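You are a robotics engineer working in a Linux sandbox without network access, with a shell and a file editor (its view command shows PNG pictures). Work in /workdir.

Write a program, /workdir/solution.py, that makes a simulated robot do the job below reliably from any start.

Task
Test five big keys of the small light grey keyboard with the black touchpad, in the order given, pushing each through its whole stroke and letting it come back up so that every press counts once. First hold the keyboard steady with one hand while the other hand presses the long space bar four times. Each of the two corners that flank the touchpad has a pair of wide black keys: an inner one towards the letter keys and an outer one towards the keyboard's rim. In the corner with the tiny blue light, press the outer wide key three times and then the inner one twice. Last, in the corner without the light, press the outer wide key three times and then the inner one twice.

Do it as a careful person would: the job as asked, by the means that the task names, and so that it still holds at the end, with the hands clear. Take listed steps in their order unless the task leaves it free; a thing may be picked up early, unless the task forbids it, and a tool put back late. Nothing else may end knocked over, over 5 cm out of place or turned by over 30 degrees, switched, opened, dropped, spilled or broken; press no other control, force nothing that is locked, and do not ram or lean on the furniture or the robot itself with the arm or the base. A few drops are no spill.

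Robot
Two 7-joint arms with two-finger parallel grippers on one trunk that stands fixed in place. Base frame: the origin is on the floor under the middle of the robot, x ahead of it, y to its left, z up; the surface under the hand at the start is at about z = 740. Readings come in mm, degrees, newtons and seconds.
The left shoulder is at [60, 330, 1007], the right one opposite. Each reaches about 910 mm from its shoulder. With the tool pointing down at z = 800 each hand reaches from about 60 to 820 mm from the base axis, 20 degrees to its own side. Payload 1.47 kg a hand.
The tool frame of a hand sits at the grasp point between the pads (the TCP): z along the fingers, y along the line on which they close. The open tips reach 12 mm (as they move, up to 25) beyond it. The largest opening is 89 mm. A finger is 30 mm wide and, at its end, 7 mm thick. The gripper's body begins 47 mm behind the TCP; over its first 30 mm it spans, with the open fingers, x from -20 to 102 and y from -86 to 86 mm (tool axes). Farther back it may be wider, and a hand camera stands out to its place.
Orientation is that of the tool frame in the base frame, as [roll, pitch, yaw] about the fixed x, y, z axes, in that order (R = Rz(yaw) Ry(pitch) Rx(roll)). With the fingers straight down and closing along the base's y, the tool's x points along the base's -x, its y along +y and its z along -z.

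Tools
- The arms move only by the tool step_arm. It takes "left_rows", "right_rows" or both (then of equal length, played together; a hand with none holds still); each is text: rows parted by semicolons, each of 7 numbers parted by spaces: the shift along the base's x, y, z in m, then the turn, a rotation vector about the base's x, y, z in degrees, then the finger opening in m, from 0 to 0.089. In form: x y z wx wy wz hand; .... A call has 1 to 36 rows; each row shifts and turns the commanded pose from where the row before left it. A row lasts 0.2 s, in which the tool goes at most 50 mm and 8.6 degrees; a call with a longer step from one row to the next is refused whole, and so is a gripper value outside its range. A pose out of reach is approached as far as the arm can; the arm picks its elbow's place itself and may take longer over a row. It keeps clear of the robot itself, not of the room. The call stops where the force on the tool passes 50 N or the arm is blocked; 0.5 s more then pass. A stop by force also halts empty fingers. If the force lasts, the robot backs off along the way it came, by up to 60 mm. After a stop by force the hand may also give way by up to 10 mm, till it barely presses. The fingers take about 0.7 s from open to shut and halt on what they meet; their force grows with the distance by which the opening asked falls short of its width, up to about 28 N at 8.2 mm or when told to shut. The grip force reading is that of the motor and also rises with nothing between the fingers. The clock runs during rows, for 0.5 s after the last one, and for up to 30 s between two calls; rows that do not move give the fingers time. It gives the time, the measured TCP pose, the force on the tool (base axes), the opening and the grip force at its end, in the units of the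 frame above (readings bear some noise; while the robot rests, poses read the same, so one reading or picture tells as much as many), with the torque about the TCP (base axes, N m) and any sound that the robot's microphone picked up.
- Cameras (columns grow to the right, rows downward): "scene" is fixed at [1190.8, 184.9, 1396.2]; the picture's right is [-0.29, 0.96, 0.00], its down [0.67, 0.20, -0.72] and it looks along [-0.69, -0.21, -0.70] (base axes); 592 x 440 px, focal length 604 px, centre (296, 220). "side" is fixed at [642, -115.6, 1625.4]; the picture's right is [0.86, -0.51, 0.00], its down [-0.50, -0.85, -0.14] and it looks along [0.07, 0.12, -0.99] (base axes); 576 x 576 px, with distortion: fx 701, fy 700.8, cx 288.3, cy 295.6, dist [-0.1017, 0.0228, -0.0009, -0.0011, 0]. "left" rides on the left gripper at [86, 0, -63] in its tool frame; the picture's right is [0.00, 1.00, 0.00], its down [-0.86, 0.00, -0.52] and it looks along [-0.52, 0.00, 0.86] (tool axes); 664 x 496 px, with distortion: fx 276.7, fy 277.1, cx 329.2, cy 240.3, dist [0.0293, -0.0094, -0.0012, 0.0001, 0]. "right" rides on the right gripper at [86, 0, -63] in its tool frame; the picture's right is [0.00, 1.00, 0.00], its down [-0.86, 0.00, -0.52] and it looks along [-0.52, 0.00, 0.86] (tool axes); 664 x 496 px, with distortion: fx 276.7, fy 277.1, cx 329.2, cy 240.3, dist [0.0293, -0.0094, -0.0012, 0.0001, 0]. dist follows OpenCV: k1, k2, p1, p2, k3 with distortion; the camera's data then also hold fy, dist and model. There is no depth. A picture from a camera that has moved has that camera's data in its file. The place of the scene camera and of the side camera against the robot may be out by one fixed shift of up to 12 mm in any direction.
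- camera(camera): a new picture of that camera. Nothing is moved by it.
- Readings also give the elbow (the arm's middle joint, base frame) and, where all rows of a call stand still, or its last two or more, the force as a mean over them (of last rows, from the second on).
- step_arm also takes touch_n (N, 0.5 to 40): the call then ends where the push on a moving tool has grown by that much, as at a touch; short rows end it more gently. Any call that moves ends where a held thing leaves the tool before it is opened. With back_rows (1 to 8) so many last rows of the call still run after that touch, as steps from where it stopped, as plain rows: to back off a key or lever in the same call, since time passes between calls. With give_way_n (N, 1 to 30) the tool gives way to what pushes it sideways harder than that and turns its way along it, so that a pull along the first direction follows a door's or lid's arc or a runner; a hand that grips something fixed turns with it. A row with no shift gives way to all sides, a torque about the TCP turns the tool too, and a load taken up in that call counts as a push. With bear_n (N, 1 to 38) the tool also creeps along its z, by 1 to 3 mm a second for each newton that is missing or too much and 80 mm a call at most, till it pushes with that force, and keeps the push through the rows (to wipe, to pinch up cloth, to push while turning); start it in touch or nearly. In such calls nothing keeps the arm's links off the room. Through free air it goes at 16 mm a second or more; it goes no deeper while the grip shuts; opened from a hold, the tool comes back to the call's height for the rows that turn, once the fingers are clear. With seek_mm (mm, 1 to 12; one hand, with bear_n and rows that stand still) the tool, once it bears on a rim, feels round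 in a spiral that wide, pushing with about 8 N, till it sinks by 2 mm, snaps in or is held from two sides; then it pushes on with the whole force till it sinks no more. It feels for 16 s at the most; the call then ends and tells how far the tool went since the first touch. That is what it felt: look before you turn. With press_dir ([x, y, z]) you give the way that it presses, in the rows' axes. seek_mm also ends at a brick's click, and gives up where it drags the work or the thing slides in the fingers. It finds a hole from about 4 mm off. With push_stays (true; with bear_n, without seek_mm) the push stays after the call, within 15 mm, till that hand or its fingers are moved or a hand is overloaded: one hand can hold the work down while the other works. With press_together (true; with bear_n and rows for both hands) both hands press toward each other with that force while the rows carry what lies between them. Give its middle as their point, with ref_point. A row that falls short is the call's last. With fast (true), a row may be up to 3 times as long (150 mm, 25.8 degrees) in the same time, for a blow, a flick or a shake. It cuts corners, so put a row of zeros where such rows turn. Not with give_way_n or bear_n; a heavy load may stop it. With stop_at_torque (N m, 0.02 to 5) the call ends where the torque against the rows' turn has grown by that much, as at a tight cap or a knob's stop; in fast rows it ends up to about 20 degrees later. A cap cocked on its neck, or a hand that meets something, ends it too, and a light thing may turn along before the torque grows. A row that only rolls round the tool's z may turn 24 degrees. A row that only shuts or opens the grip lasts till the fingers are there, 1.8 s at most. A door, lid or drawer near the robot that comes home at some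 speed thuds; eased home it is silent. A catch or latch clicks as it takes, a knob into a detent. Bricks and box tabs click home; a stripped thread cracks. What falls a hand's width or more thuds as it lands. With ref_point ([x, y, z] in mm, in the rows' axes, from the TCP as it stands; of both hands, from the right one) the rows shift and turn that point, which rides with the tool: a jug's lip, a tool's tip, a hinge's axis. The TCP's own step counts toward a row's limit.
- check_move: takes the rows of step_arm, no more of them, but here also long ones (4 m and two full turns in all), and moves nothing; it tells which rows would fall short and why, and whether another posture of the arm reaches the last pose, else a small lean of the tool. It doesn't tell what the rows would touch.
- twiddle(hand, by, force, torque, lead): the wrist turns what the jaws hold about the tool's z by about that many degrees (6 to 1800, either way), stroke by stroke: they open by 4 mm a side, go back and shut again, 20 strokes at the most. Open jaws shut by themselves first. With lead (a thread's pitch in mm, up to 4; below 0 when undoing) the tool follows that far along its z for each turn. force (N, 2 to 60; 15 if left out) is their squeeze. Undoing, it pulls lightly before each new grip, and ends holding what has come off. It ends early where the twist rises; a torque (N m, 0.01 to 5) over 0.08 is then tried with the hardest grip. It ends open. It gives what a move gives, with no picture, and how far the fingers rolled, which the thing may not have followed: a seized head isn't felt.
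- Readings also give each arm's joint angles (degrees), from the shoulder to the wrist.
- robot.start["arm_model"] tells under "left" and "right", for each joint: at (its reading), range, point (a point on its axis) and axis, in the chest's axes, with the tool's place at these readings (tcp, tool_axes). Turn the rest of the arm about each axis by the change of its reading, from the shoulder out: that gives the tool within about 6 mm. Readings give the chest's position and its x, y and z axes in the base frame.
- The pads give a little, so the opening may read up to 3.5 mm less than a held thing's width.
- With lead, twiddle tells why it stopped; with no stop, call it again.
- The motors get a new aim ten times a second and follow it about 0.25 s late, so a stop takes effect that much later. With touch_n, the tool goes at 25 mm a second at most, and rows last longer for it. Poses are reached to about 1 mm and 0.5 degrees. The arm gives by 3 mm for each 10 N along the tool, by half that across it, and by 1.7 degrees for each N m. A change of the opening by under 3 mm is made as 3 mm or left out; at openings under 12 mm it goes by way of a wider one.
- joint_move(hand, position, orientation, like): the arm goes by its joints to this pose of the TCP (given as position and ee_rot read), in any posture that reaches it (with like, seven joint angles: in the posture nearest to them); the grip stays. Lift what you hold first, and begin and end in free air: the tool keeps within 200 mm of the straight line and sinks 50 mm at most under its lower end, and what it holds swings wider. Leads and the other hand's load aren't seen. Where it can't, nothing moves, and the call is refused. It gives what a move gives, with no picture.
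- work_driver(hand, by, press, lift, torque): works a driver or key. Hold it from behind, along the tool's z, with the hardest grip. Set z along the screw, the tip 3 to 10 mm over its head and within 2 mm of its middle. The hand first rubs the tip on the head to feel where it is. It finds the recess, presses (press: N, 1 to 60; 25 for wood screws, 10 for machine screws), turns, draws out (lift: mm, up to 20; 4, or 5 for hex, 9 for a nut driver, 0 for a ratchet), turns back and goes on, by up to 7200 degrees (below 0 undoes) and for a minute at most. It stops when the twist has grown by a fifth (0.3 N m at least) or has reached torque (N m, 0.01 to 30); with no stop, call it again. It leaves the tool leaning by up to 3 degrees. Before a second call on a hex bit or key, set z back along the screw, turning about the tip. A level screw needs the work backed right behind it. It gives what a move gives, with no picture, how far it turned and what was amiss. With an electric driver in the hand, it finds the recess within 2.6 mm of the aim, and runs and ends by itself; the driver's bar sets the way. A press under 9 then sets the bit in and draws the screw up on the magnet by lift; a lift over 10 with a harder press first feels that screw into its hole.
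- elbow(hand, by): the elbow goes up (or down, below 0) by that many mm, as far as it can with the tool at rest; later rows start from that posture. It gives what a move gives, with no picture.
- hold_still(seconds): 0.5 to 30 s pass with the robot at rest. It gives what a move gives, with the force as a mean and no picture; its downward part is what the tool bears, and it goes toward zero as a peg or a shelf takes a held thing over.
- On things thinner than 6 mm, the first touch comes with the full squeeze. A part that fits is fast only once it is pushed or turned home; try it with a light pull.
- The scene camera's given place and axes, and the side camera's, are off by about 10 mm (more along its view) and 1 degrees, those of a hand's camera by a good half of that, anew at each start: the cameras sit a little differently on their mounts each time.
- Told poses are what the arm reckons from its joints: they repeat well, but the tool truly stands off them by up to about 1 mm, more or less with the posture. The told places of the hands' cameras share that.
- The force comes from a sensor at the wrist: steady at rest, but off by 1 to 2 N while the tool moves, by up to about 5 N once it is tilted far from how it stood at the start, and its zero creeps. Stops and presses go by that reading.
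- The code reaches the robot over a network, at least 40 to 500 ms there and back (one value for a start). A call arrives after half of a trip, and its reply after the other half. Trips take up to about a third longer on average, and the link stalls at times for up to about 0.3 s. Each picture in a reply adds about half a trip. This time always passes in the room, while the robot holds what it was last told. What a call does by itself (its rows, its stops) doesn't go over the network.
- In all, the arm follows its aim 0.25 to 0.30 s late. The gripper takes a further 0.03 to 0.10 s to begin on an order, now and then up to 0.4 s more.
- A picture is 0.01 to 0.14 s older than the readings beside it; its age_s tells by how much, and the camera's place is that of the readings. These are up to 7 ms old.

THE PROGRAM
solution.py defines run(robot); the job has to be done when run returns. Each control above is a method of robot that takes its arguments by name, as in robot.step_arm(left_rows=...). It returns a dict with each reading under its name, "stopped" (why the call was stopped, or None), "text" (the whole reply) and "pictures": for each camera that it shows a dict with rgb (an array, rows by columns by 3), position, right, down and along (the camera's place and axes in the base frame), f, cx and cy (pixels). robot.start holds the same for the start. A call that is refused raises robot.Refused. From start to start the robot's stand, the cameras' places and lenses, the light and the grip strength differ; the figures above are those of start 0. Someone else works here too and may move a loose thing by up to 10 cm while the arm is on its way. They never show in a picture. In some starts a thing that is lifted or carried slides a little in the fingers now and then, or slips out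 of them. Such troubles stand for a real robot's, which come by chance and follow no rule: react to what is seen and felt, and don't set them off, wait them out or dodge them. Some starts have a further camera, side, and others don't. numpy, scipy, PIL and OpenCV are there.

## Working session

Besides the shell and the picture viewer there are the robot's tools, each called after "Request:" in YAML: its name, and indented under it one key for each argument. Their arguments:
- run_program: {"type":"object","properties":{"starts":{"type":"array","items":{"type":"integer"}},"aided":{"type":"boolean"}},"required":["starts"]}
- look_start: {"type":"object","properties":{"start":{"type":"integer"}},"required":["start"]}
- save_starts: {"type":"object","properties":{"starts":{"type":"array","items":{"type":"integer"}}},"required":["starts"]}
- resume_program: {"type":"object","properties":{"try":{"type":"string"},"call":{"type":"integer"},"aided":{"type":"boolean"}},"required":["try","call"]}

Start 0 reads:
clock: 0.0
left_position: [488.8, 214.5, 968.9]
left_ee_rot: [-180.0, 0.0, 180.0]
left_ft_force: [0.0, 0.0, 0.0]
left_torque: [0.0, 0.0, 0.0]
left_grip_width: 88.7
left_finger_force: 0.0
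left_joint angles: [105.0, -35.7, -76.2, 119.7, -36.1, 73.6, -136.6]
left_elbow: [151.1, 472.0, 1252.0]
right_position: [539.5, -238.2, 954.7]
right_ee_rot: [-179.9, 0.0, -180.0]
right_ft_force: [0.0, 0.0, 0.0]
right_torque: [0.0, 0.0, 0.0]
right_grip_width: 88.7
right_finger_force: 0.1
right_joint angles: [-64.1, 23.8, 83.9, 112.8, -26.0, 66.8, -149.9]
right_elbow: [161.0, -418.1, 1272.9]
chest position: [0.1, -0.0, 1006.9]
chest axes: [[1.0, -0.0002, 0.0], [0.0002, 1.0, 0.0], [0.0, 0.0, 1.0]]
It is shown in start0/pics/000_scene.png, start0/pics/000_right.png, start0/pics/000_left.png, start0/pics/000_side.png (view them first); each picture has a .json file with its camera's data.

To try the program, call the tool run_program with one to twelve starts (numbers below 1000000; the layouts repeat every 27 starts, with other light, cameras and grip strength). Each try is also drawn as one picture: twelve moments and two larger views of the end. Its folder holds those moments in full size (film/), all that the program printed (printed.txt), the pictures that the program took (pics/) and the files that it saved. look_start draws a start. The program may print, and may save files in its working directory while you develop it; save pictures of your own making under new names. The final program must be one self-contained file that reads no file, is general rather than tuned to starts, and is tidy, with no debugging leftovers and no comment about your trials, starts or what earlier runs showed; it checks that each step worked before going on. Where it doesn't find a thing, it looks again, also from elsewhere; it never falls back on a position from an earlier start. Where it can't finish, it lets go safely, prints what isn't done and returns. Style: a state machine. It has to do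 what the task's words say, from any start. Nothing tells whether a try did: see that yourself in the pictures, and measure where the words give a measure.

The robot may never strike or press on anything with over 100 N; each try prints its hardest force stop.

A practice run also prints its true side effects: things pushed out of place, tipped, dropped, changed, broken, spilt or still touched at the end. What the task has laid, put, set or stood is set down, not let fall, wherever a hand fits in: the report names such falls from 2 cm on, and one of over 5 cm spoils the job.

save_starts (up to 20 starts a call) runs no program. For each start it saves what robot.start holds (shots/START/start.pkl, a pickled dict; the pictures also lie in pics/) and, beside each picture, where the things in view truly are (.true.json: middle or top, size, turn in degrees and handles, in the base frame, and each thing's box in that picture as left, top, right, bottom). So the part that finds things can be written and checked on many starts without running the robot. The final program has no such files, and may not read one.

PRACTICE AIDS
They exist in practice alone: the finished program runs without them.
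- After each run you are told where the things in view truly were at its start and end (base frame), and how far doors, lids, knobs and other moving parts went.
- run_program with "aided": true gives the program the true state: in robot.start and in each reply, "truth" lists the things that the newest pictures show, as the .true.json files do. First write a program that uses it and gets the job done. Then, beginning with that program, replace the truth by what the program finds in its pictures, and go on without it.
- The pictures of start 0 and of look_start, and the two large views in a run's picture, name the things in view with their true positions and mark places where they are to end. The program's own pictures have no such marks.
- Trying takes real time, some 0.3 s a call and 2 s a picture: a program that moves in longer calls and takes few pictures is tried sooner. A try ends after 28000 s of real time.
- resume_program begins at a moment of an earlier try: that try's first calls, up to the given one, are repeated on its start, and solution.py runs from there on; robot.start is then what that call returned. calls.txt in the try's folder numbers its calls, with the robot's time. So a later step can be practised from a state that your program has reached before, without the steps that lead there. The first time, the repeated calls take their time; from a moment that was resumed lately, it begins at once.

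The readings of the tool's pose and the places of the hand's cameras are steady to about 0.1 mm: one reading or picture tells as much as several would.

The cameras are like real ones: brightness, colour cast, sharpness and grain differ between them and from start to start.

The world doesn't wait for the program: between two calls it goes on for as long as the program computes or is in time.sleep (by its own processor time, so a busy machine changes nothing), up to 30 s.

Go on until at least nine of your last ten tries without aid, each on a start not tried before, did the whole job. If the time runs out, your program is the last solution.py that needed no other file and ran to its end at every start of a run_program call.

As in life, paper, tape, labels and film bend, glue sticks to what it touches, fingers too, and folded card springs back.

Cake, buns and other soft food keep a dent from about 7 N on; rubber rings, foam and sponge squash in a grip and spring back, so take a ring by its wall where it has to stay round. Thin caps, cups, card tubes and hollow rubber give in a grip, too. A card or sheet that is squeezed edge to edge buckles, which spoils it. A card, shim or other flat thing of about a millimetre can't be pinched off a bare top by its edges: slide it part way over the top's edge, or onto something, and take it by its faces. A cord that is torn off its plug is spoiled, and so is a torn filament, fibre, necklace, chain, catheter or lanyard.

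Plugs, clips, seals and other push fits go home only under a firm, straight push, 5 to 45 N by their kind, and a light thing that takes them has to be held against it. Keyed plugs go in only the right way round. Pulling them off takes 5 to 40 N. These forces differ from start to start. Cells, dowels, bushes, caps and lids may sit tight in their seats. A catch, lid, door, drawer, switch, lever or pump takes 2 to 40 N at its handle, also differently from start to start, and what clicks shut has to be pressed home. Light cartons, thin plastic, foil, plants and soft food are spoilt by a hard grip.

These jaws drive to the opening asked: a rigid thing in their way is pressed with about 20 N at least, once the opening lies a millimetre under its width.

```bash
cd /workdir; ls -laR . | head -50; cat start0/pics/*.json; nproc; python3 -c "import cv2, numpy, scipy; print(cv2.__version__, numpy.__version__, scipy.__version__)"
```

```text
.:
total 16
drwxr-xr-x  4 agent agent 4096 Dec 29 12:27 .
drwxr-xr-x 22 root  root  4096 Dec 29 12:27 ..
drwxr-xr-x  2 agent agent 4096 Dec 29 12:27 pics
drwxr-xr-x  3 agent agent 4096 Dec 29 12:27 start0

./pics:
total 8
drwxr-xr-x 2 agent agent 4096 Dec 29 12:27 .
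drwxr-xr-x 4 agent agent 4096 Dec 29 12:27 ..

./start0:
total 12
drwxr-xr-x 3 agent agent 4096 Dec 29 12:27 .
drwxr-xr-x 4 agent agent 4096 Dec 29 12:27 ..
drwxr-xr-x 2 agent agent 4096 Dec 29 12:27 pics

./start0/pics:
total 1904
drwxr-xr-x 2 agent agent   4096 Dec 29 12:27 .
drwxr-xr-x 3 agent agent   4096 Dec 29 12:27 ..
-rw-r--r-- 1 agent agent    273 Jan  1  1970 000_left.json
-rw-r--r-- 1 agent agent 476717 Jan  1  1970 000_left.png
-rw-r--r-- 1 agent agent    268 Jan  1  1970 000_right.json
-rw-r--r-- 1 agent agent 479056 Jan  1  1970 000_right.png
-rw-r--r-- 1 agent agent    196 Jan  1  1970 000_scene.json
-rw-r--r-- 1 agent agent 455644 Jan  1  1970 000_scene.png
-rw-r--r-- 1 agent agent    276 Jan  1  1970 000_side.json
-rw-r--r-- 1 agent agent 507175 Jan  1  1970 000_side.png
{"position": [402.7, 214.6, 1032.8], "right": [0.0016, 1.0, 0.0005], "down": [0.8561, -0.0017, 0.5169], "along": [0.5169, -0.0004, -0.8561], "f": 276.7, "cx": 329.2, "cy": 240.3, "fy": 277.1, "dist": [0.0293, -0.0094, -0.0012, 0.0001, 0], "model": "radial", "age_s": 0.104}{"position": [453.2, -238.0, 1018.8], "right": [0.0008, 1.0, 0.0], "down": [0.8566, -0.0007, 0.516], "along": [0.516, -0.0004, -0.8566], "f": 276.7, "cx": 329.2, "cy": 240.3, "fy": 277.1, "dist": [0.0293, -0.0094, -0.0012, 0.0001, 0], "model": "radial", "age_s": 0.11}{"position": [1190.8, 184.9, 1396.2], "right": [-0.2917, 0.9565, 0.0], "down": [0.6671, 0.2035, -0.7166], "along": [-0.6854, -0.209, -0.6975], "f": 604.4, "cx": 296.0, "cy": 220.0, "age_s": 0.107}{"position": [642.0, -115.6, 1625.4], "right": [0.8616, -0.5077, 0.0], "down": [-0.5023, -0.8525, -0.145], "along": [0.0736, 0.1249, -0.9894], "f": 701.0, "cx": 288.3, "cy": 295.6, "fy": 700.8, "dist": [-0.1017, 0.0228, -0.0009, -0.0011, 0], "model": "radial", "age_s":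 0.108}2
4.12.0 2.3.5 1.16.1
```

View /workdir/start0/pics/000_scene.png

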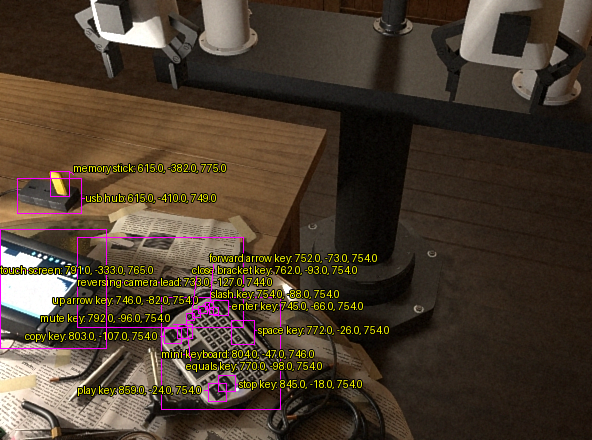

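View /workdir/start0/pics/000_right.png

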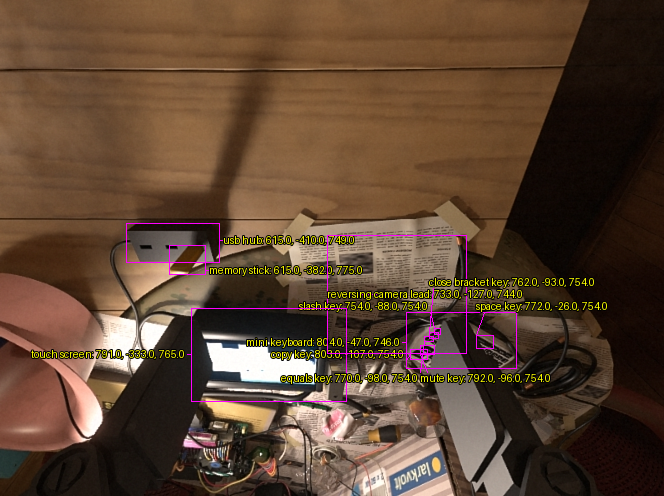

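View /workdir/start0/pics/000_left.png

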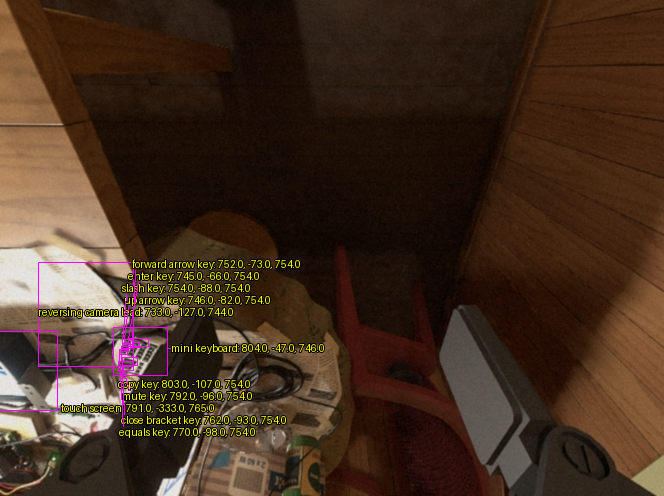

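View /workdir/start0/pics/000_side.png

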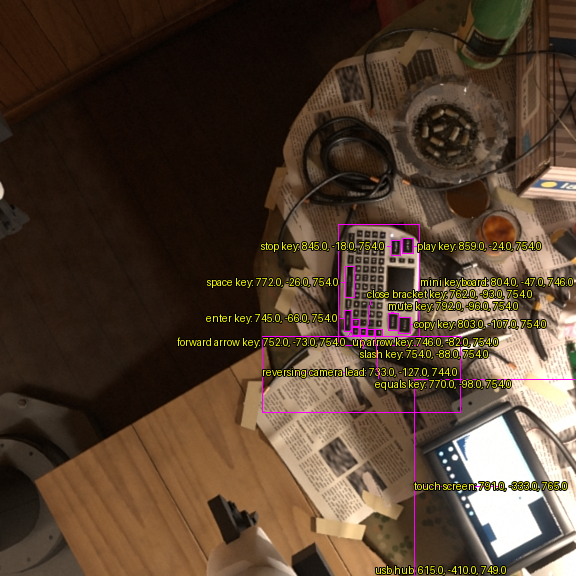

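Request:
save_starts:
  starts: [0,1,2,3,4,5,6,7,8,9,10,11,12,13,14,15,16,17,18,19]

```text
shots/0: start.pkl, pics/000_scene.true.json, pics/000_right.true.json, pics/000_left.true.json, pics/000_side.true.json
shots/1: start.pkl, pics/000_scene.true.json, pics/000_right.true.json, pics/000_left.true.json, pics/000_side.true.json
shots/2: start.pkl, pics/000_scene.true.json, pics/000_right.true.json, pics/000_left.true.json, pics/000_side.true.json
shots/3: start.pkl, pics/000_scene.true.json, pics/000_right.true.json, pics/000_left.true.json, pics/000_side.true.json
shots/4: start.pkl, pics/000_scene.true.json, pics/000_right.true.json, pics/000_left.true.json, pics/000_side.true.json
shots/5: start.pkl, pics/000_scene.true.json, pics/000_right.true.json, pics/000_left.true.json, pics/000_side.true.json
shots/6: start.pkl, pics/000_scene.true.json, pics/000_right.true.json, pics/000_left.true.json, pics/000_side.true.json
shots/7: start.pkl, pics/000_scene.true.json, pics/000_right.true.json, pics/000_left.true.json, pics/000_side.true.json
shots/8: start.pkl, pics/000_scene.true.json, pics/000_right.true.json, pics/000_left.true.json, pics/000_side.true.json
shots/9: start.pkl, pics/000_scene.true.json, pics/000_right.true.json, pics/000_left.true.json, pics/000_side.true.json
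shots/10: start.pkl, pics/000_scene.true.json, pics/000_right.true.json, pics/000_left.true.json, pics/000_side.true.json
shots/11: start.pkl, pics/000_scene.true.json, pics/000_right.true.json, pics/000_left.true.json, pics/000_side.true.json
shots/12: start.pkl, pics/000_scene.true.json, pics/000_right.true.json, pics/000_left.true.json, pics/000_side.true.json
shots/13: start.pkl, pics/000_scene.true.json, pics/000_right.true.json, pics/000_left.true.json, pics/000_side.true.json
shots/14: start.pkl, pics/000_scene.true.json, pics/000_right.true.json, pics/000_left.true.json, pics/000_side.true.json
shots/15: start.pkl, pics/000_scene.true.json, pics/000_right.true.json, pics/000_left.true.json, pics/000_side.true.json
shots/16: start.pkl, pics/000_scene.true.json, pics/000_right.true.json, pics/000_left.true.json, pics/000_side.true.json
shots/17: start.pkl, pics/000_scene.true.json, pics/000_right.true.json, pics/000_left.true.json, pics/000_side.true.json
shots/18: start.pkl, pics/000_scene.true.json, pics/000_right.true.json, pics/000_left.true.json, pics/000_side.true.json
shots/19: start.pkl, pics/000_scene.true.json, pics/000_right.true.json, pics/000_left.true.json, pics/000_side.true.json
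```

Request:
save_starts:
  starts: [20,21,22,23,24,25,26,27,28,29,30,31,32,33,34,35,36,37,38,39]

```text
shots/20: start.pkl, pics/000_scene.true.json, pics/000_right.true.json, pics/000_left.true.json, pics/000_side.true.json
shots/21: start.pkl, pics/000_scene.true.json, pics/000_right.true.json, pics/000_left.true.json, pics/000_side.true.json
shots/22: start.pkl, pics/000_scene.true.json, pics/000_right.true.json, pics/000_left.true.json, pics/000_side.true.json
shots/23: start.pkl, pics/000_scene.true.json, pics/000_right.true.json, pics/000_left.true.json, pics/000_side.true.json
shots/24: start.pkl, pics/000_scene.true.json, pics/000_right.true.json, pics/000_left.true.json, pics/000_side.true.json
shots/25: start.pkl, pics/000_scene.true.json, pics/000_right.true.json, pics/000_left.true.json, pics/000_side.true.json
shots/26: start.pkl, pics/000_scene.true.json, pics/000_right.true.json, pics/000_left.true.json, pics/000_side.true.json
shots/27: start.pkl, pics/000_scene.true.json, pics/000_right.true.json, pics/000_left.true.json, pics/000_side.true.json
shots/28: start.pkl, pics/000_scene.true.json, pics/000_right.true.json, pics/000_left.true.json, pics/000_side.true.json
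shots/29: start.pkl, pics/000_scene.true.json, pics/000_right.true.json, pics/000_left.true.json, pics/000_side.true.json
shots/30: start.pkl, pics/000_scene.true.json, pics/000_right.true.json, pics/000_left.true.json, pics/000_side.true.json
shots/31: start.pkl, pics/000_scene.true.json, pics/000_right.true.json, pics/000_left.true.json, pics/000_side.true.json
shots/32: start.pkl, pics/000_scene.true.json, pics/000_right.true.json, pics/000_left.true.json, pics/000_side.true.json
shots/33: start.pkl, pics/000_scene.true.json, pics/000_right.true.json, pics/000_left.true.json, pics/000_side.true.json
shots/34: start.pkl, pics/000_scene.true.json, pics/000_right.true.json, pics/000_left.true.json, pics/000_side.true.json
shots/35: start.pkl, pics/000_scene.true.json, pics/000_right.true.json, pics/000_left.true.json, pics/000_side.true.json
shots/36: start.pkl, pics/000_scene.true.json, pics/000_right.true.json, pics/000_left.true.json, pics/000_side.true.json
shots/37: start.pkl, pics/000_scene.true.json, pics/000_right.true.json, pics/000_left.true.json, pics/000_side.true.json
shots/38: start.pkl, pics/000_scene.true.json, pics/000_right.true.json, pics/000_left.true.json, pics/000_side.true.json
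shots/39: start.pkl, pics/000_scene.true.json, pics/000_right.true.json, pics/000_left.true.json, pics/000_side.true.json
```

```bash
cd /workdir; ls shots/0 shots/0/pics; cat shots/0/pics/000_side.true.json; python3 -c "
import pickle
d=pickle.load(open('shots/0/start.pkl','rb'))
for k,v in d.items():
    if k=='pictures':
        for c,p in v.items(): print(c,{kk:(vv if kk!='rgb' else vv.shape) for kk,vv in p.items()})
    else: print(k,':',v)
"
```

```text
shots/0:
pics
start.pkl

shots/0/pics:
000_left.json
000_left.png
000_left.true.json
000_right.json
000_right.png
000_right.true.json
000_scene.json
000_scene.png
000_scene.true.json
000_side.json
000_side.png
000_side.true.json
{"time_s": 0.0, "things": [{"name": "mini keyboard", "centre": [804.0, -47.0, 746.0], "size": [152.0, 97.0, 13.0], "yaw": -124.0, "tilt": 0, "foot_top_z": [740.0, 753.0], "box": [338, 224, 419, 345]}, {"name": "space key", "centre": [772.0, -26.0, 754.0], "moves": "slides", "axis": [0.0, 0.0, -1.0], "now": -0.0, "shut_open": [0.0, 1.0], "box": [345, 266, 354, 297]}, {"name": "play key", "centre": [859.0, -24.0, 754.0], "moves": "slides", "axis": [0.0, 0.0, -1.0], "now": -0.0, "shut_open": [0.0, 1.0], "box": [402, 238, 413, 253]}, {"name": "stop key", "centre": [845.0, -18.0, 754.0], "moves": "slides", "axis": [0.0, 0.0, -1.0], "now": -0.0, "shut_open": [0.0, 1.0], "box": [391, 240, 400, 255]}, {"name": "copy key", "centre": [803.0, -107.0, 754.0], "moves": "slides", "axis": [0.0, 0.0, -1.0], "now": -0.0, "shut_open": [0.0, 1.0], "box": [398, 317, 410, 333]}, {"name": "mute key", "centre": [792.0, -96.0, 754.0], "moves": "slides", "axis": [0.0, 0.0, -1.0], "now": -0.0, "shut_open": [0.0, 1.0], "box": [388, 313, 398, 330]}, {"name": "memory stick", "centre": [615.0, -382.0, 775.0], "size": [18.0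, 8.0, 54.0], "yaw": -90.0, "tilt": 0, "foot_top_z": [748.0, 802.0]}, {"name": "usb hub", "centre": [615.0, -410.0, 749.0], "size": [84.0, 40.0, 18.0], "yaw": -90.0, "tilt": 0, "foot_top_z": [740.0, 758.0], "box": [375, 581, 406, 595]}, {"name": "reversing camera lead", "centre": [733.0, -127.0, 744.0], "corners": [[805.0, -202.0, 744.0], [679.0, -69.0, 743.0], [610.0, -90.0, 742.0], [803.0, -244.0, 748.0]], "top_z": 748.0, "box": [262, 336, 460, 412]}, {"name": "up arrow key", "centre": [746.0, -82.0, 754.0], "moves": "slides", "axis": [0.0, 0.0, -1.0], "now": -0.0, "shut_open": [0.0, 1.0], "box": [352, 327, 359, 335]}, {"name": "slash key", "centre": [754.0, -88.0, 754.0], "moves": "slides", "axis": [0.0, 0.0, -1.0], "now": -0.0, "shut_open": [0.0, 1.0], "box": [360, 328, 366, 335]}, {"name": "touch screen", "centre": [791.0, -333.0, 765.0], "size": [239.0, 122.0, 50.0], "yaw": -94.0, "tilt": 0, "foot_top_z": [740.0, 790.0], "box": [414, 379, 588, 592]}, {"name": "close bracket key", "centre": [762.0, -93.0, 754.0], "moves": "slides", "axis": [0.0, 0.0, -1.0], "now": -0.0, "shut_open": [0.0, 1.0], "box": [367, 329, 374, 336]}, {"name": "enter key", "centre": [745.0, -66.0, 754.0], "moves": "slides", "axis": [0.0, 0.0, -1.0], "now": -0.0, "shut_open": [0.0, 1.0], "box": [344, 310, 351, 331]}, {"name": "forward arrow key", "centre": [752.0, -73.0, 754.0], "moves": "slides", "axis": [0.0, 0.0, -1.0], "now": -0.0, "shut_open": [0.0, 1.0], "box": [352, 319, 359, 326]}, {"name": "equals key", "centre": [770.0, -98.0, 754.0], "moves": "slides", "axis": [0.0, 0.0, -1.0], "now": -0.0, "shut_open": [0.0, 1.0], "box": [375, 329, 382, 336]}]}stopped : None
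text : clock: 0.0
left_position: [488.8, 214.5, 968.9]
left_ee_rot: [-180.0, 0.0, 180.0]
left_ft_force: [0.0, 0.0, 0.0]
left_torque: [0.0, 0.0, 0.0]
left_grip_width: 88.7
left_finger_force: 0.0
left_joint angles: [105.0, -35.7, -76.2, 119.7, -36.1, 73.6, -136.6]
left_elbow: [151.1, 472.0, 1252.0]
right_position: [539.5, -238.2, 954.7]
right_ee_rot: [-179.9, 0.0, -180.0]
right_ft_force: [0.0, 0.0, 0.0]
right_torque: [0.0, 0.0, 0.0]
right_grip_width: 88.7
right_finger_force: 0.1
right_joint angles: [-64.1, 23.8, 83.9, 112.8, -26.0, 66.8, -149.9]
right_elbow: [161.0, -418.1, 1272.9]
chest position: [0.1, -0.0, 1006.9]
chest axes: [[1.0, -0.0002, 0.0], [0.0002, 1.0, 0.0], [0.0, 0.0, 1.0]]
clock : 0.0
left_position : [488.8, 214.5, 968.9]
left_ee_rot : [-180.0, 0.0, 180.0]
left_ft_force : [0.0, 0.0, 0.0]
left_torque : [0.0, 0.0, 0.0]
left_grip_width : 88.7
left_finger_force : 0.0
left_joint angles : [105.0, -35.7, -76.2, 119.7, -36.1, 73.6, -136.6]
left_elbow : [151.1, 472.0, 1252.0]
right_position : [539.5, -238.2, 954.7]
right_ee_rot : [-179.9, 0.0, -180.0]
right_ft_force : [0.0, 0.0, 0.0]
right_torque : [0.0, 0.0, 0.0]
right_grip_width : 88.7
right_finger_force : 0.1
right_joint angles : [-64.1, 23.8, 83.9, 112.8, -26.0, 66.8, -149.9]
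right_elbow : [161.0, -418.1, 1272.9]
chest position : [0.1, -0.0, 1006.9]
chest axes : [[1.0, -0.0002, 0.0], [0.0002, 1.0, 0.0], [0.0, 0.0, 1.0]]
scene {'position': array([1190.8,  184.9, 1396.2]), 'right': array([-0.2917,  0.9565,  0.    ]), 'down': array([ 0.6671,  0.2035, -0.7166]), 'along': array([-0.6854, -0.209 , -0.6975]), 'f': 604.4, 'cx': 296.0, 'cy': 220.0, 'age_s': 0.107, 'rgb': (440, 592, 3)}
right {'position': array([ 453.2, -238. , 1018.8]), 'right': array([8.e-04, 1.e+00, 0.e+00]), 'down': array([ 8.566e-01, -7.000e-04,  5.160e-01]), 'along': array([ 5.160e-01, -4.000e-04, -8.566e-01]), 'f': 276.7, 'cx': 329.2, 'cy': 240.3, 'fy': 277.1, 'dist': array([ 0.0293, -0.0094, -0.0012,  0.0001,  0.    ]), 'model': 'radial', 'age_s': 0.11, 'rgb': (496, 664, 3)}
left {'position': array([ 402.7,  214.6, 1032.8]), 'right': array([1.6e-03, 1.0e+00, 5.0e-04]), 'down': array([ 0.8561, -0.0017,  0.5169]), 'along': array([ 5.169e-01, -4.000e-04, -8.561e-01]), 'f': 276.7, 'cx': 329.2, 'cy': 240.3, 'fy': 277.1, 'dist': array([ 0.0293, -0.0094, -0.0012,  0.0001,  0.    ]), 'model': 'radial', 'age_s': 0.104, 'rgb': (496, 664, 3)}
side {'position': array([ 642. , -115.6, 1625.4]), 'right': array([ 0.8616, -0.5077,  0.    ]), 'down': array([-0.5023, -0.8525, -0.145 ]), 'along': array([ 0.0736,  0.1249, -0.9894]), 'f': 701.0, 'cx': 288.3, 'cy': 295.6, 'fy': 700.8, 'dist': array([-0.1017,  0.0228, -0.0009, -0.0011,  0.    ]), 'model': 'radial', 'age_s': 0.108, 'rgb': (576, 576, 3)}
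arm_model : {'left': {'at': [105.0, -35.66, -76.21, 119.74, -36.14, 73.57, -136.56], 'range': [[-175.0, 175.0], [-116.0, 118.0], [-175.0, 175.0], [-3.0, 181.0], [-175.0, 175.0], [-95.0, 178.0], [-175.0, 175.0]], 'point': [[60.0, 330.0, 0.0], [60.0, 330.0, 0.0], [104.2, 495.0, 238.1], [150.8, 472.0, 245.4], [433.6, 267.0, 208.6], [433.6, 267.0, 208.6], [488.7, 214.6, 111.7]], 'axis': [[0.0, 0.0, -1.0], [0.9659, -0.2588, 0.0], [-0.1509, -0.5631, -0.8125], [0.4344, 0.7005, -0.5661], [-0.6962, 0.66, 0.2824], [0.6879, 0.7258, -0.0004], [-0.0001, 0.0006, 1.0]], 'slides': [False, False, False, False, False, False, False], 'tcp': [488.7, 214.5, -38.1], 'tool_axes': [[-1.0, 0.0005, -0.0001], [0.0005, 1.0, -0.0006], [0.0001, -0.0006, -1.0]]}, 'right': {'at': [-64.09, 23.85, 83.91, 112.83, -25.99, 66.82, -149.88], 'range': [[-175.0, 175.0], [-116.0, 118.0], [-175.0, 175.0], [-3.0, 181.0], [-175.0, 175.0], [-95.0, 178.0], [-175.0, 175.0]], 'point': [[60.0, -330.0, 0.0], [60.0, -330.0, 0.0], [111.8, -436.6, 268.0], [160.9, -418.3, 265.7], [474.0, -275.9, 194.7], [474.0, -275.9, 194.7], [539.7, -237.9, 97.6]], 'axis': [[0.0, 0.0, 1.0], [0.8995, 0.437, 0.0], [0.1767, -0.3637, 0.9146], [-0.3019, 0.8644, 0.402], [0.7949, 0.4611, -0.3945], [-0.502, 0.8649, -0.0007], [-0.0004, -0.0011, -1.0]], 'slides': [False, False, False, False, False, False, False], 'tcp': [539.6, -238.1, -52.2], 'tool_axes': [[-1.0, -0.0002, 0.0004], [-0.0002, 1.0, -0.0011], [-0.0004, -0.0011, -1.0]]}}
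```

```bash
cd /workdir; cat > summ.py <<'E'
import pickle, json, glob, numpy as np, sys
for s in range(40):
    d=pickle.load(open(f'shots/{s}/start.pkl','rb'))
    th={}
    for f in glob.glob(f'shots/{s}/pics/*.true.json'):
        for t in json.load(open(f))['things']: th[t['name']]=t
    k=th.get('mini keyboard')
    a=np.radians(k['yaw']); R=np.array([[np.cos(a),np.sin(a)],[-np.sin(a),np.cos(a)]])
    loc={n:np.round(R@(np.array(th[n]['centre'][:2])-k['centre'][:2])).tolist() for n in ['space key','play key','stop key','copy key','mute key'] if n in th}
    print(s,list(d['pictures']),k['centre'],k['size'],k['yaw'],k['foot_top_z'],list(loc.values()),d['left_position'],d['right_position'], d['pictures']['scene']['position'], len(th))
E
python3 summ.py
```

```text
0 ['scene', 'right', 'left', 'side'] [804.0, -47.0, 746.0] [152.0, 97.0, 13.0] -124.0 [740.0, 753.0] [[0.0, -38.0], [-50.0, 33.0], [-47.0, 18.0], [50.0, 33.0], [47.0, 17.0]] [488.8, 214.5, 968.9] [539.5, -238.2, 954.7] [1190.8  184.9 1396.2] 16
1 ['scene', 'right', 'left', 'side'] [704.0, -47.0, 746.0] [152.0, 97.0, 13.0] -124.0 [740.0, 753.0] [[0.0, -38.0], [-50.0, 33.0], [-47.0, 18.0], [50.0, 33.0], [47.0, 17.0]] [434.3, 160.4, 999.7] [516.5, -312.6, 989.7] [ 863.3 -444.5 1478.1] 16
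2 ['scene', 'right', 'left', 'side'] [754.0, 3.0, 746.0] [152.0, 97.0, 13.0] -124.0 [740.0, 753.0] [[0.0, -38.0], [-50.0, 33.0], [-47.0, 18.0], [50.0, 33.0], [47.0, 17.0]] [408.3, 217.8, 1050.2] [413.7, -208.1, 1026.2] [1133.   186.5 1434.4] 16
3 ['scene', 'right', 'left', 'side'] [804.0, -47.0, 746.0] [152.0, 97.0, 13.0] -124.0 [740.0, 753.0] [[0.0, -38.0], [-50.0, 33.0], [-47.0, 18.0], [50.0, 33.0], [47.0, 17.0]] [568.8, 256.6, 961.1] [478.7, -194.4, 959.3] [1222.   136.8 1387. ] 16
4 ['scene', 'right', 'left', 'side'] [704.0, -47.0, 746.0] [152.0, 97.0, 13.0] -124.0 [740.0, 753.0] [[0.0, -38.0], [-50.0, 33.0], [-47.0, 18.0], [50.0, 33.0], [47.0, 17.0]] [541.4, 150.5, 973.8] [490.2, -225.7, 952.3] [1029.5 -290.2 1368.9] 16
5 ['scene', 'right', 'left', 'side'] [754.0, 3.0, 746.0] [152.0, 97.0, 13.0] -124.0 [740.0, 753.0] [[0.0, -38.0], [-50.0, 33.0], [-47.0, 18.0], [50.0, 33.0], [47.0, 17.0]] [581.6, 287.8, 943.7] [435.1, -157.6, 1015.5] [1176.7 -209.7 1332.9] 16
6 ['scene', 'right', 'left', 'side'] [804.0, -47.0, 746.0] [152.0, 97.0, 13.0] -124.0 [740.0, 753.0] [[0.0, -38.0], [-50.0, 33.0], [-47.0, 18.0], [50.0, 33.0], [47.0, 17.0]] [444.6, 126.3, 983.0] [549.9, -298.4, 1010.1] [ 950.7  269.8 1486.1] 16
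7 ['scene', 'right', 'left', 'side'] [704.0, -47.0, 746.0] [152.0, 97.0, 13.0] -124.0 [740.0, 753.0] [[0.0, -38.0], [-50.0, 33.0], [-47.0, 18.0], [50.0, 33.0], [47.0, 17.0]] [510.7, 191.9, 981.0] [453.4, -204.3, 983.6] [ 967.5  281.  1418.7] 16
8 ['scene', 'right', 'left', 'side'] [754.0, 3.0, 746.0] [152.0, 97.0, 13.0] -124.0 [740.0, 753.0] [[0.0, -38.0], [-50.0, 33.0], [-47.0, 18.0], [50.0, 33.0], [47.0, 17.0]] [601.4, 209.6, 964.0] [471.6, -250.0, 983.2] [1029.1 -370.9 1418.4] 16
9 ['scene', 'right', 'left', 'side'] [804.0, -47.0, 746.0] [152.0, 97.0, 13.0] -124.0 [740.0, 753.0] [[0.0, -38.0], [-50.0, 33.0], [-47.0, 18.0], [50.0, 33.0], [47.0, 17.0]] [424.5, 183.9, 1002.8] [425.7, -181.0, 1017.2] [1265.8  143.5 1293.1] 16
10 ['scene', 'right', 'left', 'side'] [704.0, -47.0, 746.0] [152.0, 97.0, 13.0] -124.0 [740.0, 753.0] [[0.0, -38.0], [-50.0, 33.0], [-47.0, 18.0], [50.0, 33.0], [47.0, 17.0]] [446.9, 120.1, 1009.4] [612.6, -262.3, 964.2] [1074.1  105.3 1381.3] 16
11 ['scene', 'right', 'left', 'side'] [754.0, 3.0, 746.0] [152.0, 97.0, 13.0] -124.0 [740.0, 753.0] [[0.0, -38.0], [-50.0, 33.0], [-47.0, 18.0], [50.0, 33.0], [47.0, 17.0]] [553.2, 218.5, 983.8] [576.3, -298.0, 1001.0] [1180.9 -310.1 1298.1] 16
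12 ['scene', 'right', 'left', 'side'] [704.0, -47.0, 746.0] [152.0, 97.0, 13.0] -124.0 [740.0, 753.0] [[0.0, -38.0], [-50.0, 33.0], [-47.0, 18.0], [50.0, 33.0], [47.0, 17.0]] [446.1, 123.4, 982.2] [544.1, -333.1, 978.7] [ 950.6  398.3 1269.9] 16
13 ['scene', 'right', 'left', 'side'] [754.0, 3.0, 746.0] [152.0, 97.0, 13.0] -124.0 [740.0, 753.0] [[0.0, -38.0], [-50.0, 33.0], [-47.0, 18.0], [50.0, 33.0], [47.0, 17.0]] [483.6, 212.4, 956.0] [507.9, -163.7, 968.8] [1007.9 -269.9 1409.7] 16
14 ['scene', 'right', 'left', 'side'] [704.0, -47.0, 746.0] [152.0, 97.0, 13.0] -124.0 [740.0, 753.0] [[0.0, -38.0], [-50.0, 33.0], [-47.0, 18.0], [50.0, 33.0], [47.0, 17.0]] [481.2, 199.5, 987.4] [507.7, -314.5, 990.1] [ 864.8 -561.6 1347.3] 16
15 ['scene', 'right', 'left', 'side'] [754.0, 3.0, 746.0] [152.0, 97.0, 13.0] -124.0 [740.0, 753.0] [[0.0, -38.0], [-50.0, 33.0], [-47.0, 18.0], [50.0, 33.0], [47.0, 17.0]] [438.1, 149.2, 987.1] [431.6, -167.0, 1016.1] [1151.2  102.4 1367.1] 16
16 ['scene', 'right', 'left', 'side'] [704.0, -47.0, 746.0] [152.0, 97.0, 13.0] -124.0 [740.0, 753.0] [[0.0, -38.0], [-50.0, 33.0], [-47.0, 18.0], [50.0, 33.0], [47.0, 17.0]] [548.2, 219.9, 962.1] [526.7, -323.6, 955.8] [ 999.  -534.9 1244.7] 16
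17 ['scene', 'right', 'left', 'side'] [754.0, 3.0, 746.0] [152.0, 97.0, 13.0] -124.0 [740.0, 753.0] [[0.0, -38.0], [-50.0, 33.0], [-47.0, 18.0], [50.0, 33.0], [47.0, 17.0]] [567.6, 250.7, 962.4] [462.3, -216.6, 991.5] [1184.   -20.1 1406.1] 16
18 ['scene', 'right', 'left', 'side'] [704.0, -47.0, 746.0] [152.0, 97.0, 13.0] -124.0 [740.0, 753.0] [[0.0, -38.0], [-50.0, 33.0], [-47.0, 18.0], [50.0, 33.0], [47.0, 17.0]] [433.7, 161.3, 998.0] [588.2, -301.0, 984.3] [ 915.2  242.7 1480. ] 16
19 ['scene', 'right', 'left', 'side'] [754.0, 3.0, 746.0] [152.0, 97.0, 13.0] -124.0 [740.0, 753.0] [[0.0, -38.0], [-50.0, 33.0], [-47.0, 18.0], [50.0, 33.0], [47.0, 17.0]] [491.7, 209.1, 966.2] [536.2, -252.1, 968.5] [ 930.9 -559.3 1281. ] 16
20 ['scene', 'right', 'left', 'side'] [704.0, -47.0, 746.0] [152.0, 97.0, 13.0] -124.0 [740.0, 753.0] [[0.0, -38.0], [-50.0, 33.0], [-47.0, 18.0], [50.0, 33.0], [47.0, 17.0]] [441.6, 138.3, 1021.8] [542.6, -233.2, 999.2] [1123.7   50.  1358.2] 16
21 ['scene', 'right', 'left', 'side'] [754.0, 3.0, 746.0] [152.0, 97.0, 13.0] -124.0 [740.0, 753.0] [[0.0, -38.0], [-50.0, 33.0], [-47.0, 18.0], [50.0, 33.0], [47.0, 17.0]] [408.7, 217.0, 1036.8] [579.2, -244.6, 964.6] [ 941.6  300.8 1523.3] 16
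22 ['scene', 'right', 'left', 'side'] [704.0, -47.0, 746.0] [152.0, 97.0, 13.0] -124.0 [740.0, 753.0] [[0.0, -38.0], [-50.0, 33.0], [-47.0, 18.0], [50.0, 33.0], [47.0, 17.0]] [448.1, 116.8, 976.5] [578.9, -281.9, 1011.3] [1055.  -327.3 1360.6] 16
23 ['scene', 'right', 'left', 'side'] [754.0, 3.0, 746.0] [152.0, 97.0, 13.0] -124.0 [740.0, 753.0] [[0.0, -38.0], [-50.0, 33.0], [-47.0, 18.0], [50.0, 33.0], [47.0, 17.0]] [439.1, 146.0, 995.6] [427.7, -176.4, 1045.2] [ 983.7  429.2 1346.5] 16
24 ['scene', 'right', 'left', 'side'] [754.0, 3.0, 746.0] [152.0, 97.0, 13.0] -124.0 [740.0, 753.0] [[0.0, -38.0], [-50.0, 33.0], [-47.0, 18.0], [50.0, 33.0], [47.0, 17.0]] [490.5, 210.5, 997.4] [425.2, -182.5, 1033.8] [1113.2 -627.7 1634.8] 16
25 ['scene', 'right', 'left', 'side'] [754.0, 3.0, 746.0] [152.0, 97.0, 13.0] -124.0 [740.0, 753.0] [[0.0, -38.0], [-50.0, 33.0], [-47.0, 18.0], [50.0, 33.0], [47.0, 17.0]] [478.7, 225.0, 955.8] [436.8, -154.6, 1042.0] [ 660.2  672.9 1260.2] 16
26 ['scene', 'right', 'left', 'side'] [754.0, 3.0, 746.0] [152.0, 97.0, 13.0] -124.0 [740.0, 753.0] [[0.0, -38.0], [-50.0, 33.0], [-47.0, 18.0], [50.0, 33.0], [47.0, 17.0]] [565.2, 228.4, 944.7] [432.7, -164.1, 1037.1] [1240.2  244.3 1261.3] 16
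27 ['scene', 'right', 'left', 'side'] [804.0, -47.0, 746.0] [152.0, 97.0, 13.0] -124.0 [740.0, 753.0] [[0.0, -38.0], [-50.0, 33.0], [-47.0, 18.0], [50.0, 33.0], [47.0, 17.0]] [509.5, 198.3, 972.6] [428.5, -174.5, 1040.1] [ 995.4 -375.3 1447.7] 16
28 ['scene', 'right', 'left', 'side'] [704.0, -47.0, 746.0] [152.0, 97.0, 13.0] -124.0 [740.0, 753.0] [[0.0, -38.0], [-50.0, 33.0], [-47.0, 18.0], [50.0, 33.0], [47.0, 17.0]] [426.2, 181.0, 1003.8] [471.9, -292.3, 1040.8] [1096.   -98.3 1449.3] 16
29 ['scene', 'right', 'left', 'side'] [754.0, 3.0, 746.0] [152.0, 97.0, 13.0] -124.0 [740.0, 753.0] [[0.0, -38.0], [-50.0, 33.0], [-47.0, 18.0], [50.0, 33.0], [47.0, 17.0]] [487.9, 217.8, 945.5] [528.4, -187.4, 940.7] [ 683.7  415.2 1462.5] 16
30 ['scene', 'right', 'left', 'side'] [804.0, -47.0, 746.0] [152.0, 97.0, 13.0] -124.0 [740.0, 753.0] [[0.0, -38.0], [-50.0, 33.0], [-47.0, 18.0], [50.0, 33.0], [47.0, 17.0]] [438.0, 149.5, 1033.3] [568.2, -340.2, 1036.2] [ 830.3 -634.3 1440.7] 16
31 ['scene', 'right', 'left', 'side'] [704.0, -47.0, 746.0] [152.0, 97.0, 13.0] -124.0 [740.0, 753.0] [[0.0, -38.0], [-50.0, 33.0], [-47.0, 18.0], [50.0, 33.0], [47.0, 17.0]] [567.7, 220.4, 954.9] [491.4, -253.9, 975.3] [1140.5  182.  1299.6] 16
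32 ['scene', 'right', 'left', 'side'] [754.0, 3.0, 746.0] [152.0, 97.0, 13.0] -124.0 [740.0, 753.0] [[0.0, -38.0], [-50.0, 33.0], [-47.0, 18.0], [50.0, 33.0], [47.0, 17.0]] [429.3, 174.3, 1029.8] [466.9, -230.7, 998.3] [ 964.   235.6 1505.9] 16
33 ['scene', 'right', 'left', 'side'] [804.0, -47.0, 746.0] [152.0, 97.0, 13.0] -124.0 [740.0, 753.0] [[0.0, -38.0], [-50.0, 33.0], [-47.0, 18.0], [50.0, 33.0], [47.0, 17.0]] [443.2, 134.2, 979.9] [499.8, -225.5, 942.3] [ 998.4 -316.4 1479.5] 16
34 ['scene', 'right', 'left', 'side'] [704.0, -47.0, 746.0] [152.0, 97.0, 13.0] -124.0 [740.0, 753.0] [[0.0, -38.0], [-50.0, 33.0], [-47.0, 18.0], [50.0, 33.0], [47.0, 17.0]] [505.5, 182.4, 969.0] [498.6, -226.2, 943.0] [ 941.9  241.1 1439.1] 16
35 ['scene', 'right', 'left', 'side'] [754.0, 3.0, 746.0] [152.0, 97.0, 13.0] -124.0 [740.0, 753.0] [[0.0, -38.0], [-50.0, 33.0], [-47.0, 18.0], [50.0, 33.0], [47.0, 17.0]] [417.2, 200.4, 1022.4] [552.1, -226.6, 975.7] [1259.   -82.2 1291.7] 16
36 ['scene', 'right', 'left', 'side'] [804.0, -47.0, 746.0] [152.0, 97.0, 13.0] -124.0 [740.0, 753.0] [[0.0, -38.0], [-50.0, 33.0], [-47.0, 18.0], [50.0, 33.0], [47.0, 17.0]] [472.0, 166.4, 953.8] [529.2, -244.4, 955.9] [1031.7  246.9 1461.1] 16
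37 ['scene', 'right', 'left', 'side'] [704.0, -47.0, 746.0] [152.0, 97.0, 13.0] -124.0 [740.0, 753.0] [[0.0, -38.0], [-50.0, 33.0], [-47.0, 18.0], [50.0, 33.0], [47.0, 17.0]] [641.2, 182.8, 961.9] [570.8, -250.0, 969.8] [ 904.1 -532.2 1256.6] 16
38 ['scene', 'right', 'left', 'side'] [754.0, 3.0, 746.0] [152.0, 97.0, 13.0] -124.0 [740.0, 753.0] [[0.0, -38.0], [-50.0, 33.0], [-47.0, 18.0], [50.0, 33.0], [47.0, 17.0]] [426.7, 178.9, 1006.6] [410.0, -215.6, 1039.1] [1064.3 -414.6 1352.3] 16
39 ['scene', 'right', 'left', 'side'] [704.0, -47.0, 746.0] [152.0, 97.0, 13.0] -124.0 [740.0, 753.0] [[0.0, -38.0], [-50.0, 33.0], [-47.0, 18.0], [50.0, 33.0], [47.0, 17.0]] [481.8, 200.8, 941.0] [546.9, -348.6, 978.8] [1027.9  -23.3 1491.5] 16
```

```bash
cd /workdir; mkdir -p v; cat > mont.py <<'E'
import pickle, sys, numpy as np, cv2
cam=sys.argv[1]; ss=[int(a) for a in sys.argv[3:]]
ims=[]
for s in ss:
    d=pickle.load(open(f'shots/{s}/start.pkl','rb'))
    im=d['pictures'][cam]['rgb'][:,:,::-1].copy()
    cv2.putText(im,str(s),(5,25),0,0.9,(0,255,0),2)
    ims.append(im)
while len(ims)%3: ims.append(np.zeros_like(ims[0]))
cv2.imwrite(sys.argv[2],np.vstack([np.hstack(ims[i:i+3]) for i in range(0,len(ims),3)]))
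E
python3 mont.py scene v/scene_a.png 0 1 2 3 4 5 6 7 8; python3 mont.py side v/side_a.png 0 1 2 3 4 5
```

```text
(no output)
```

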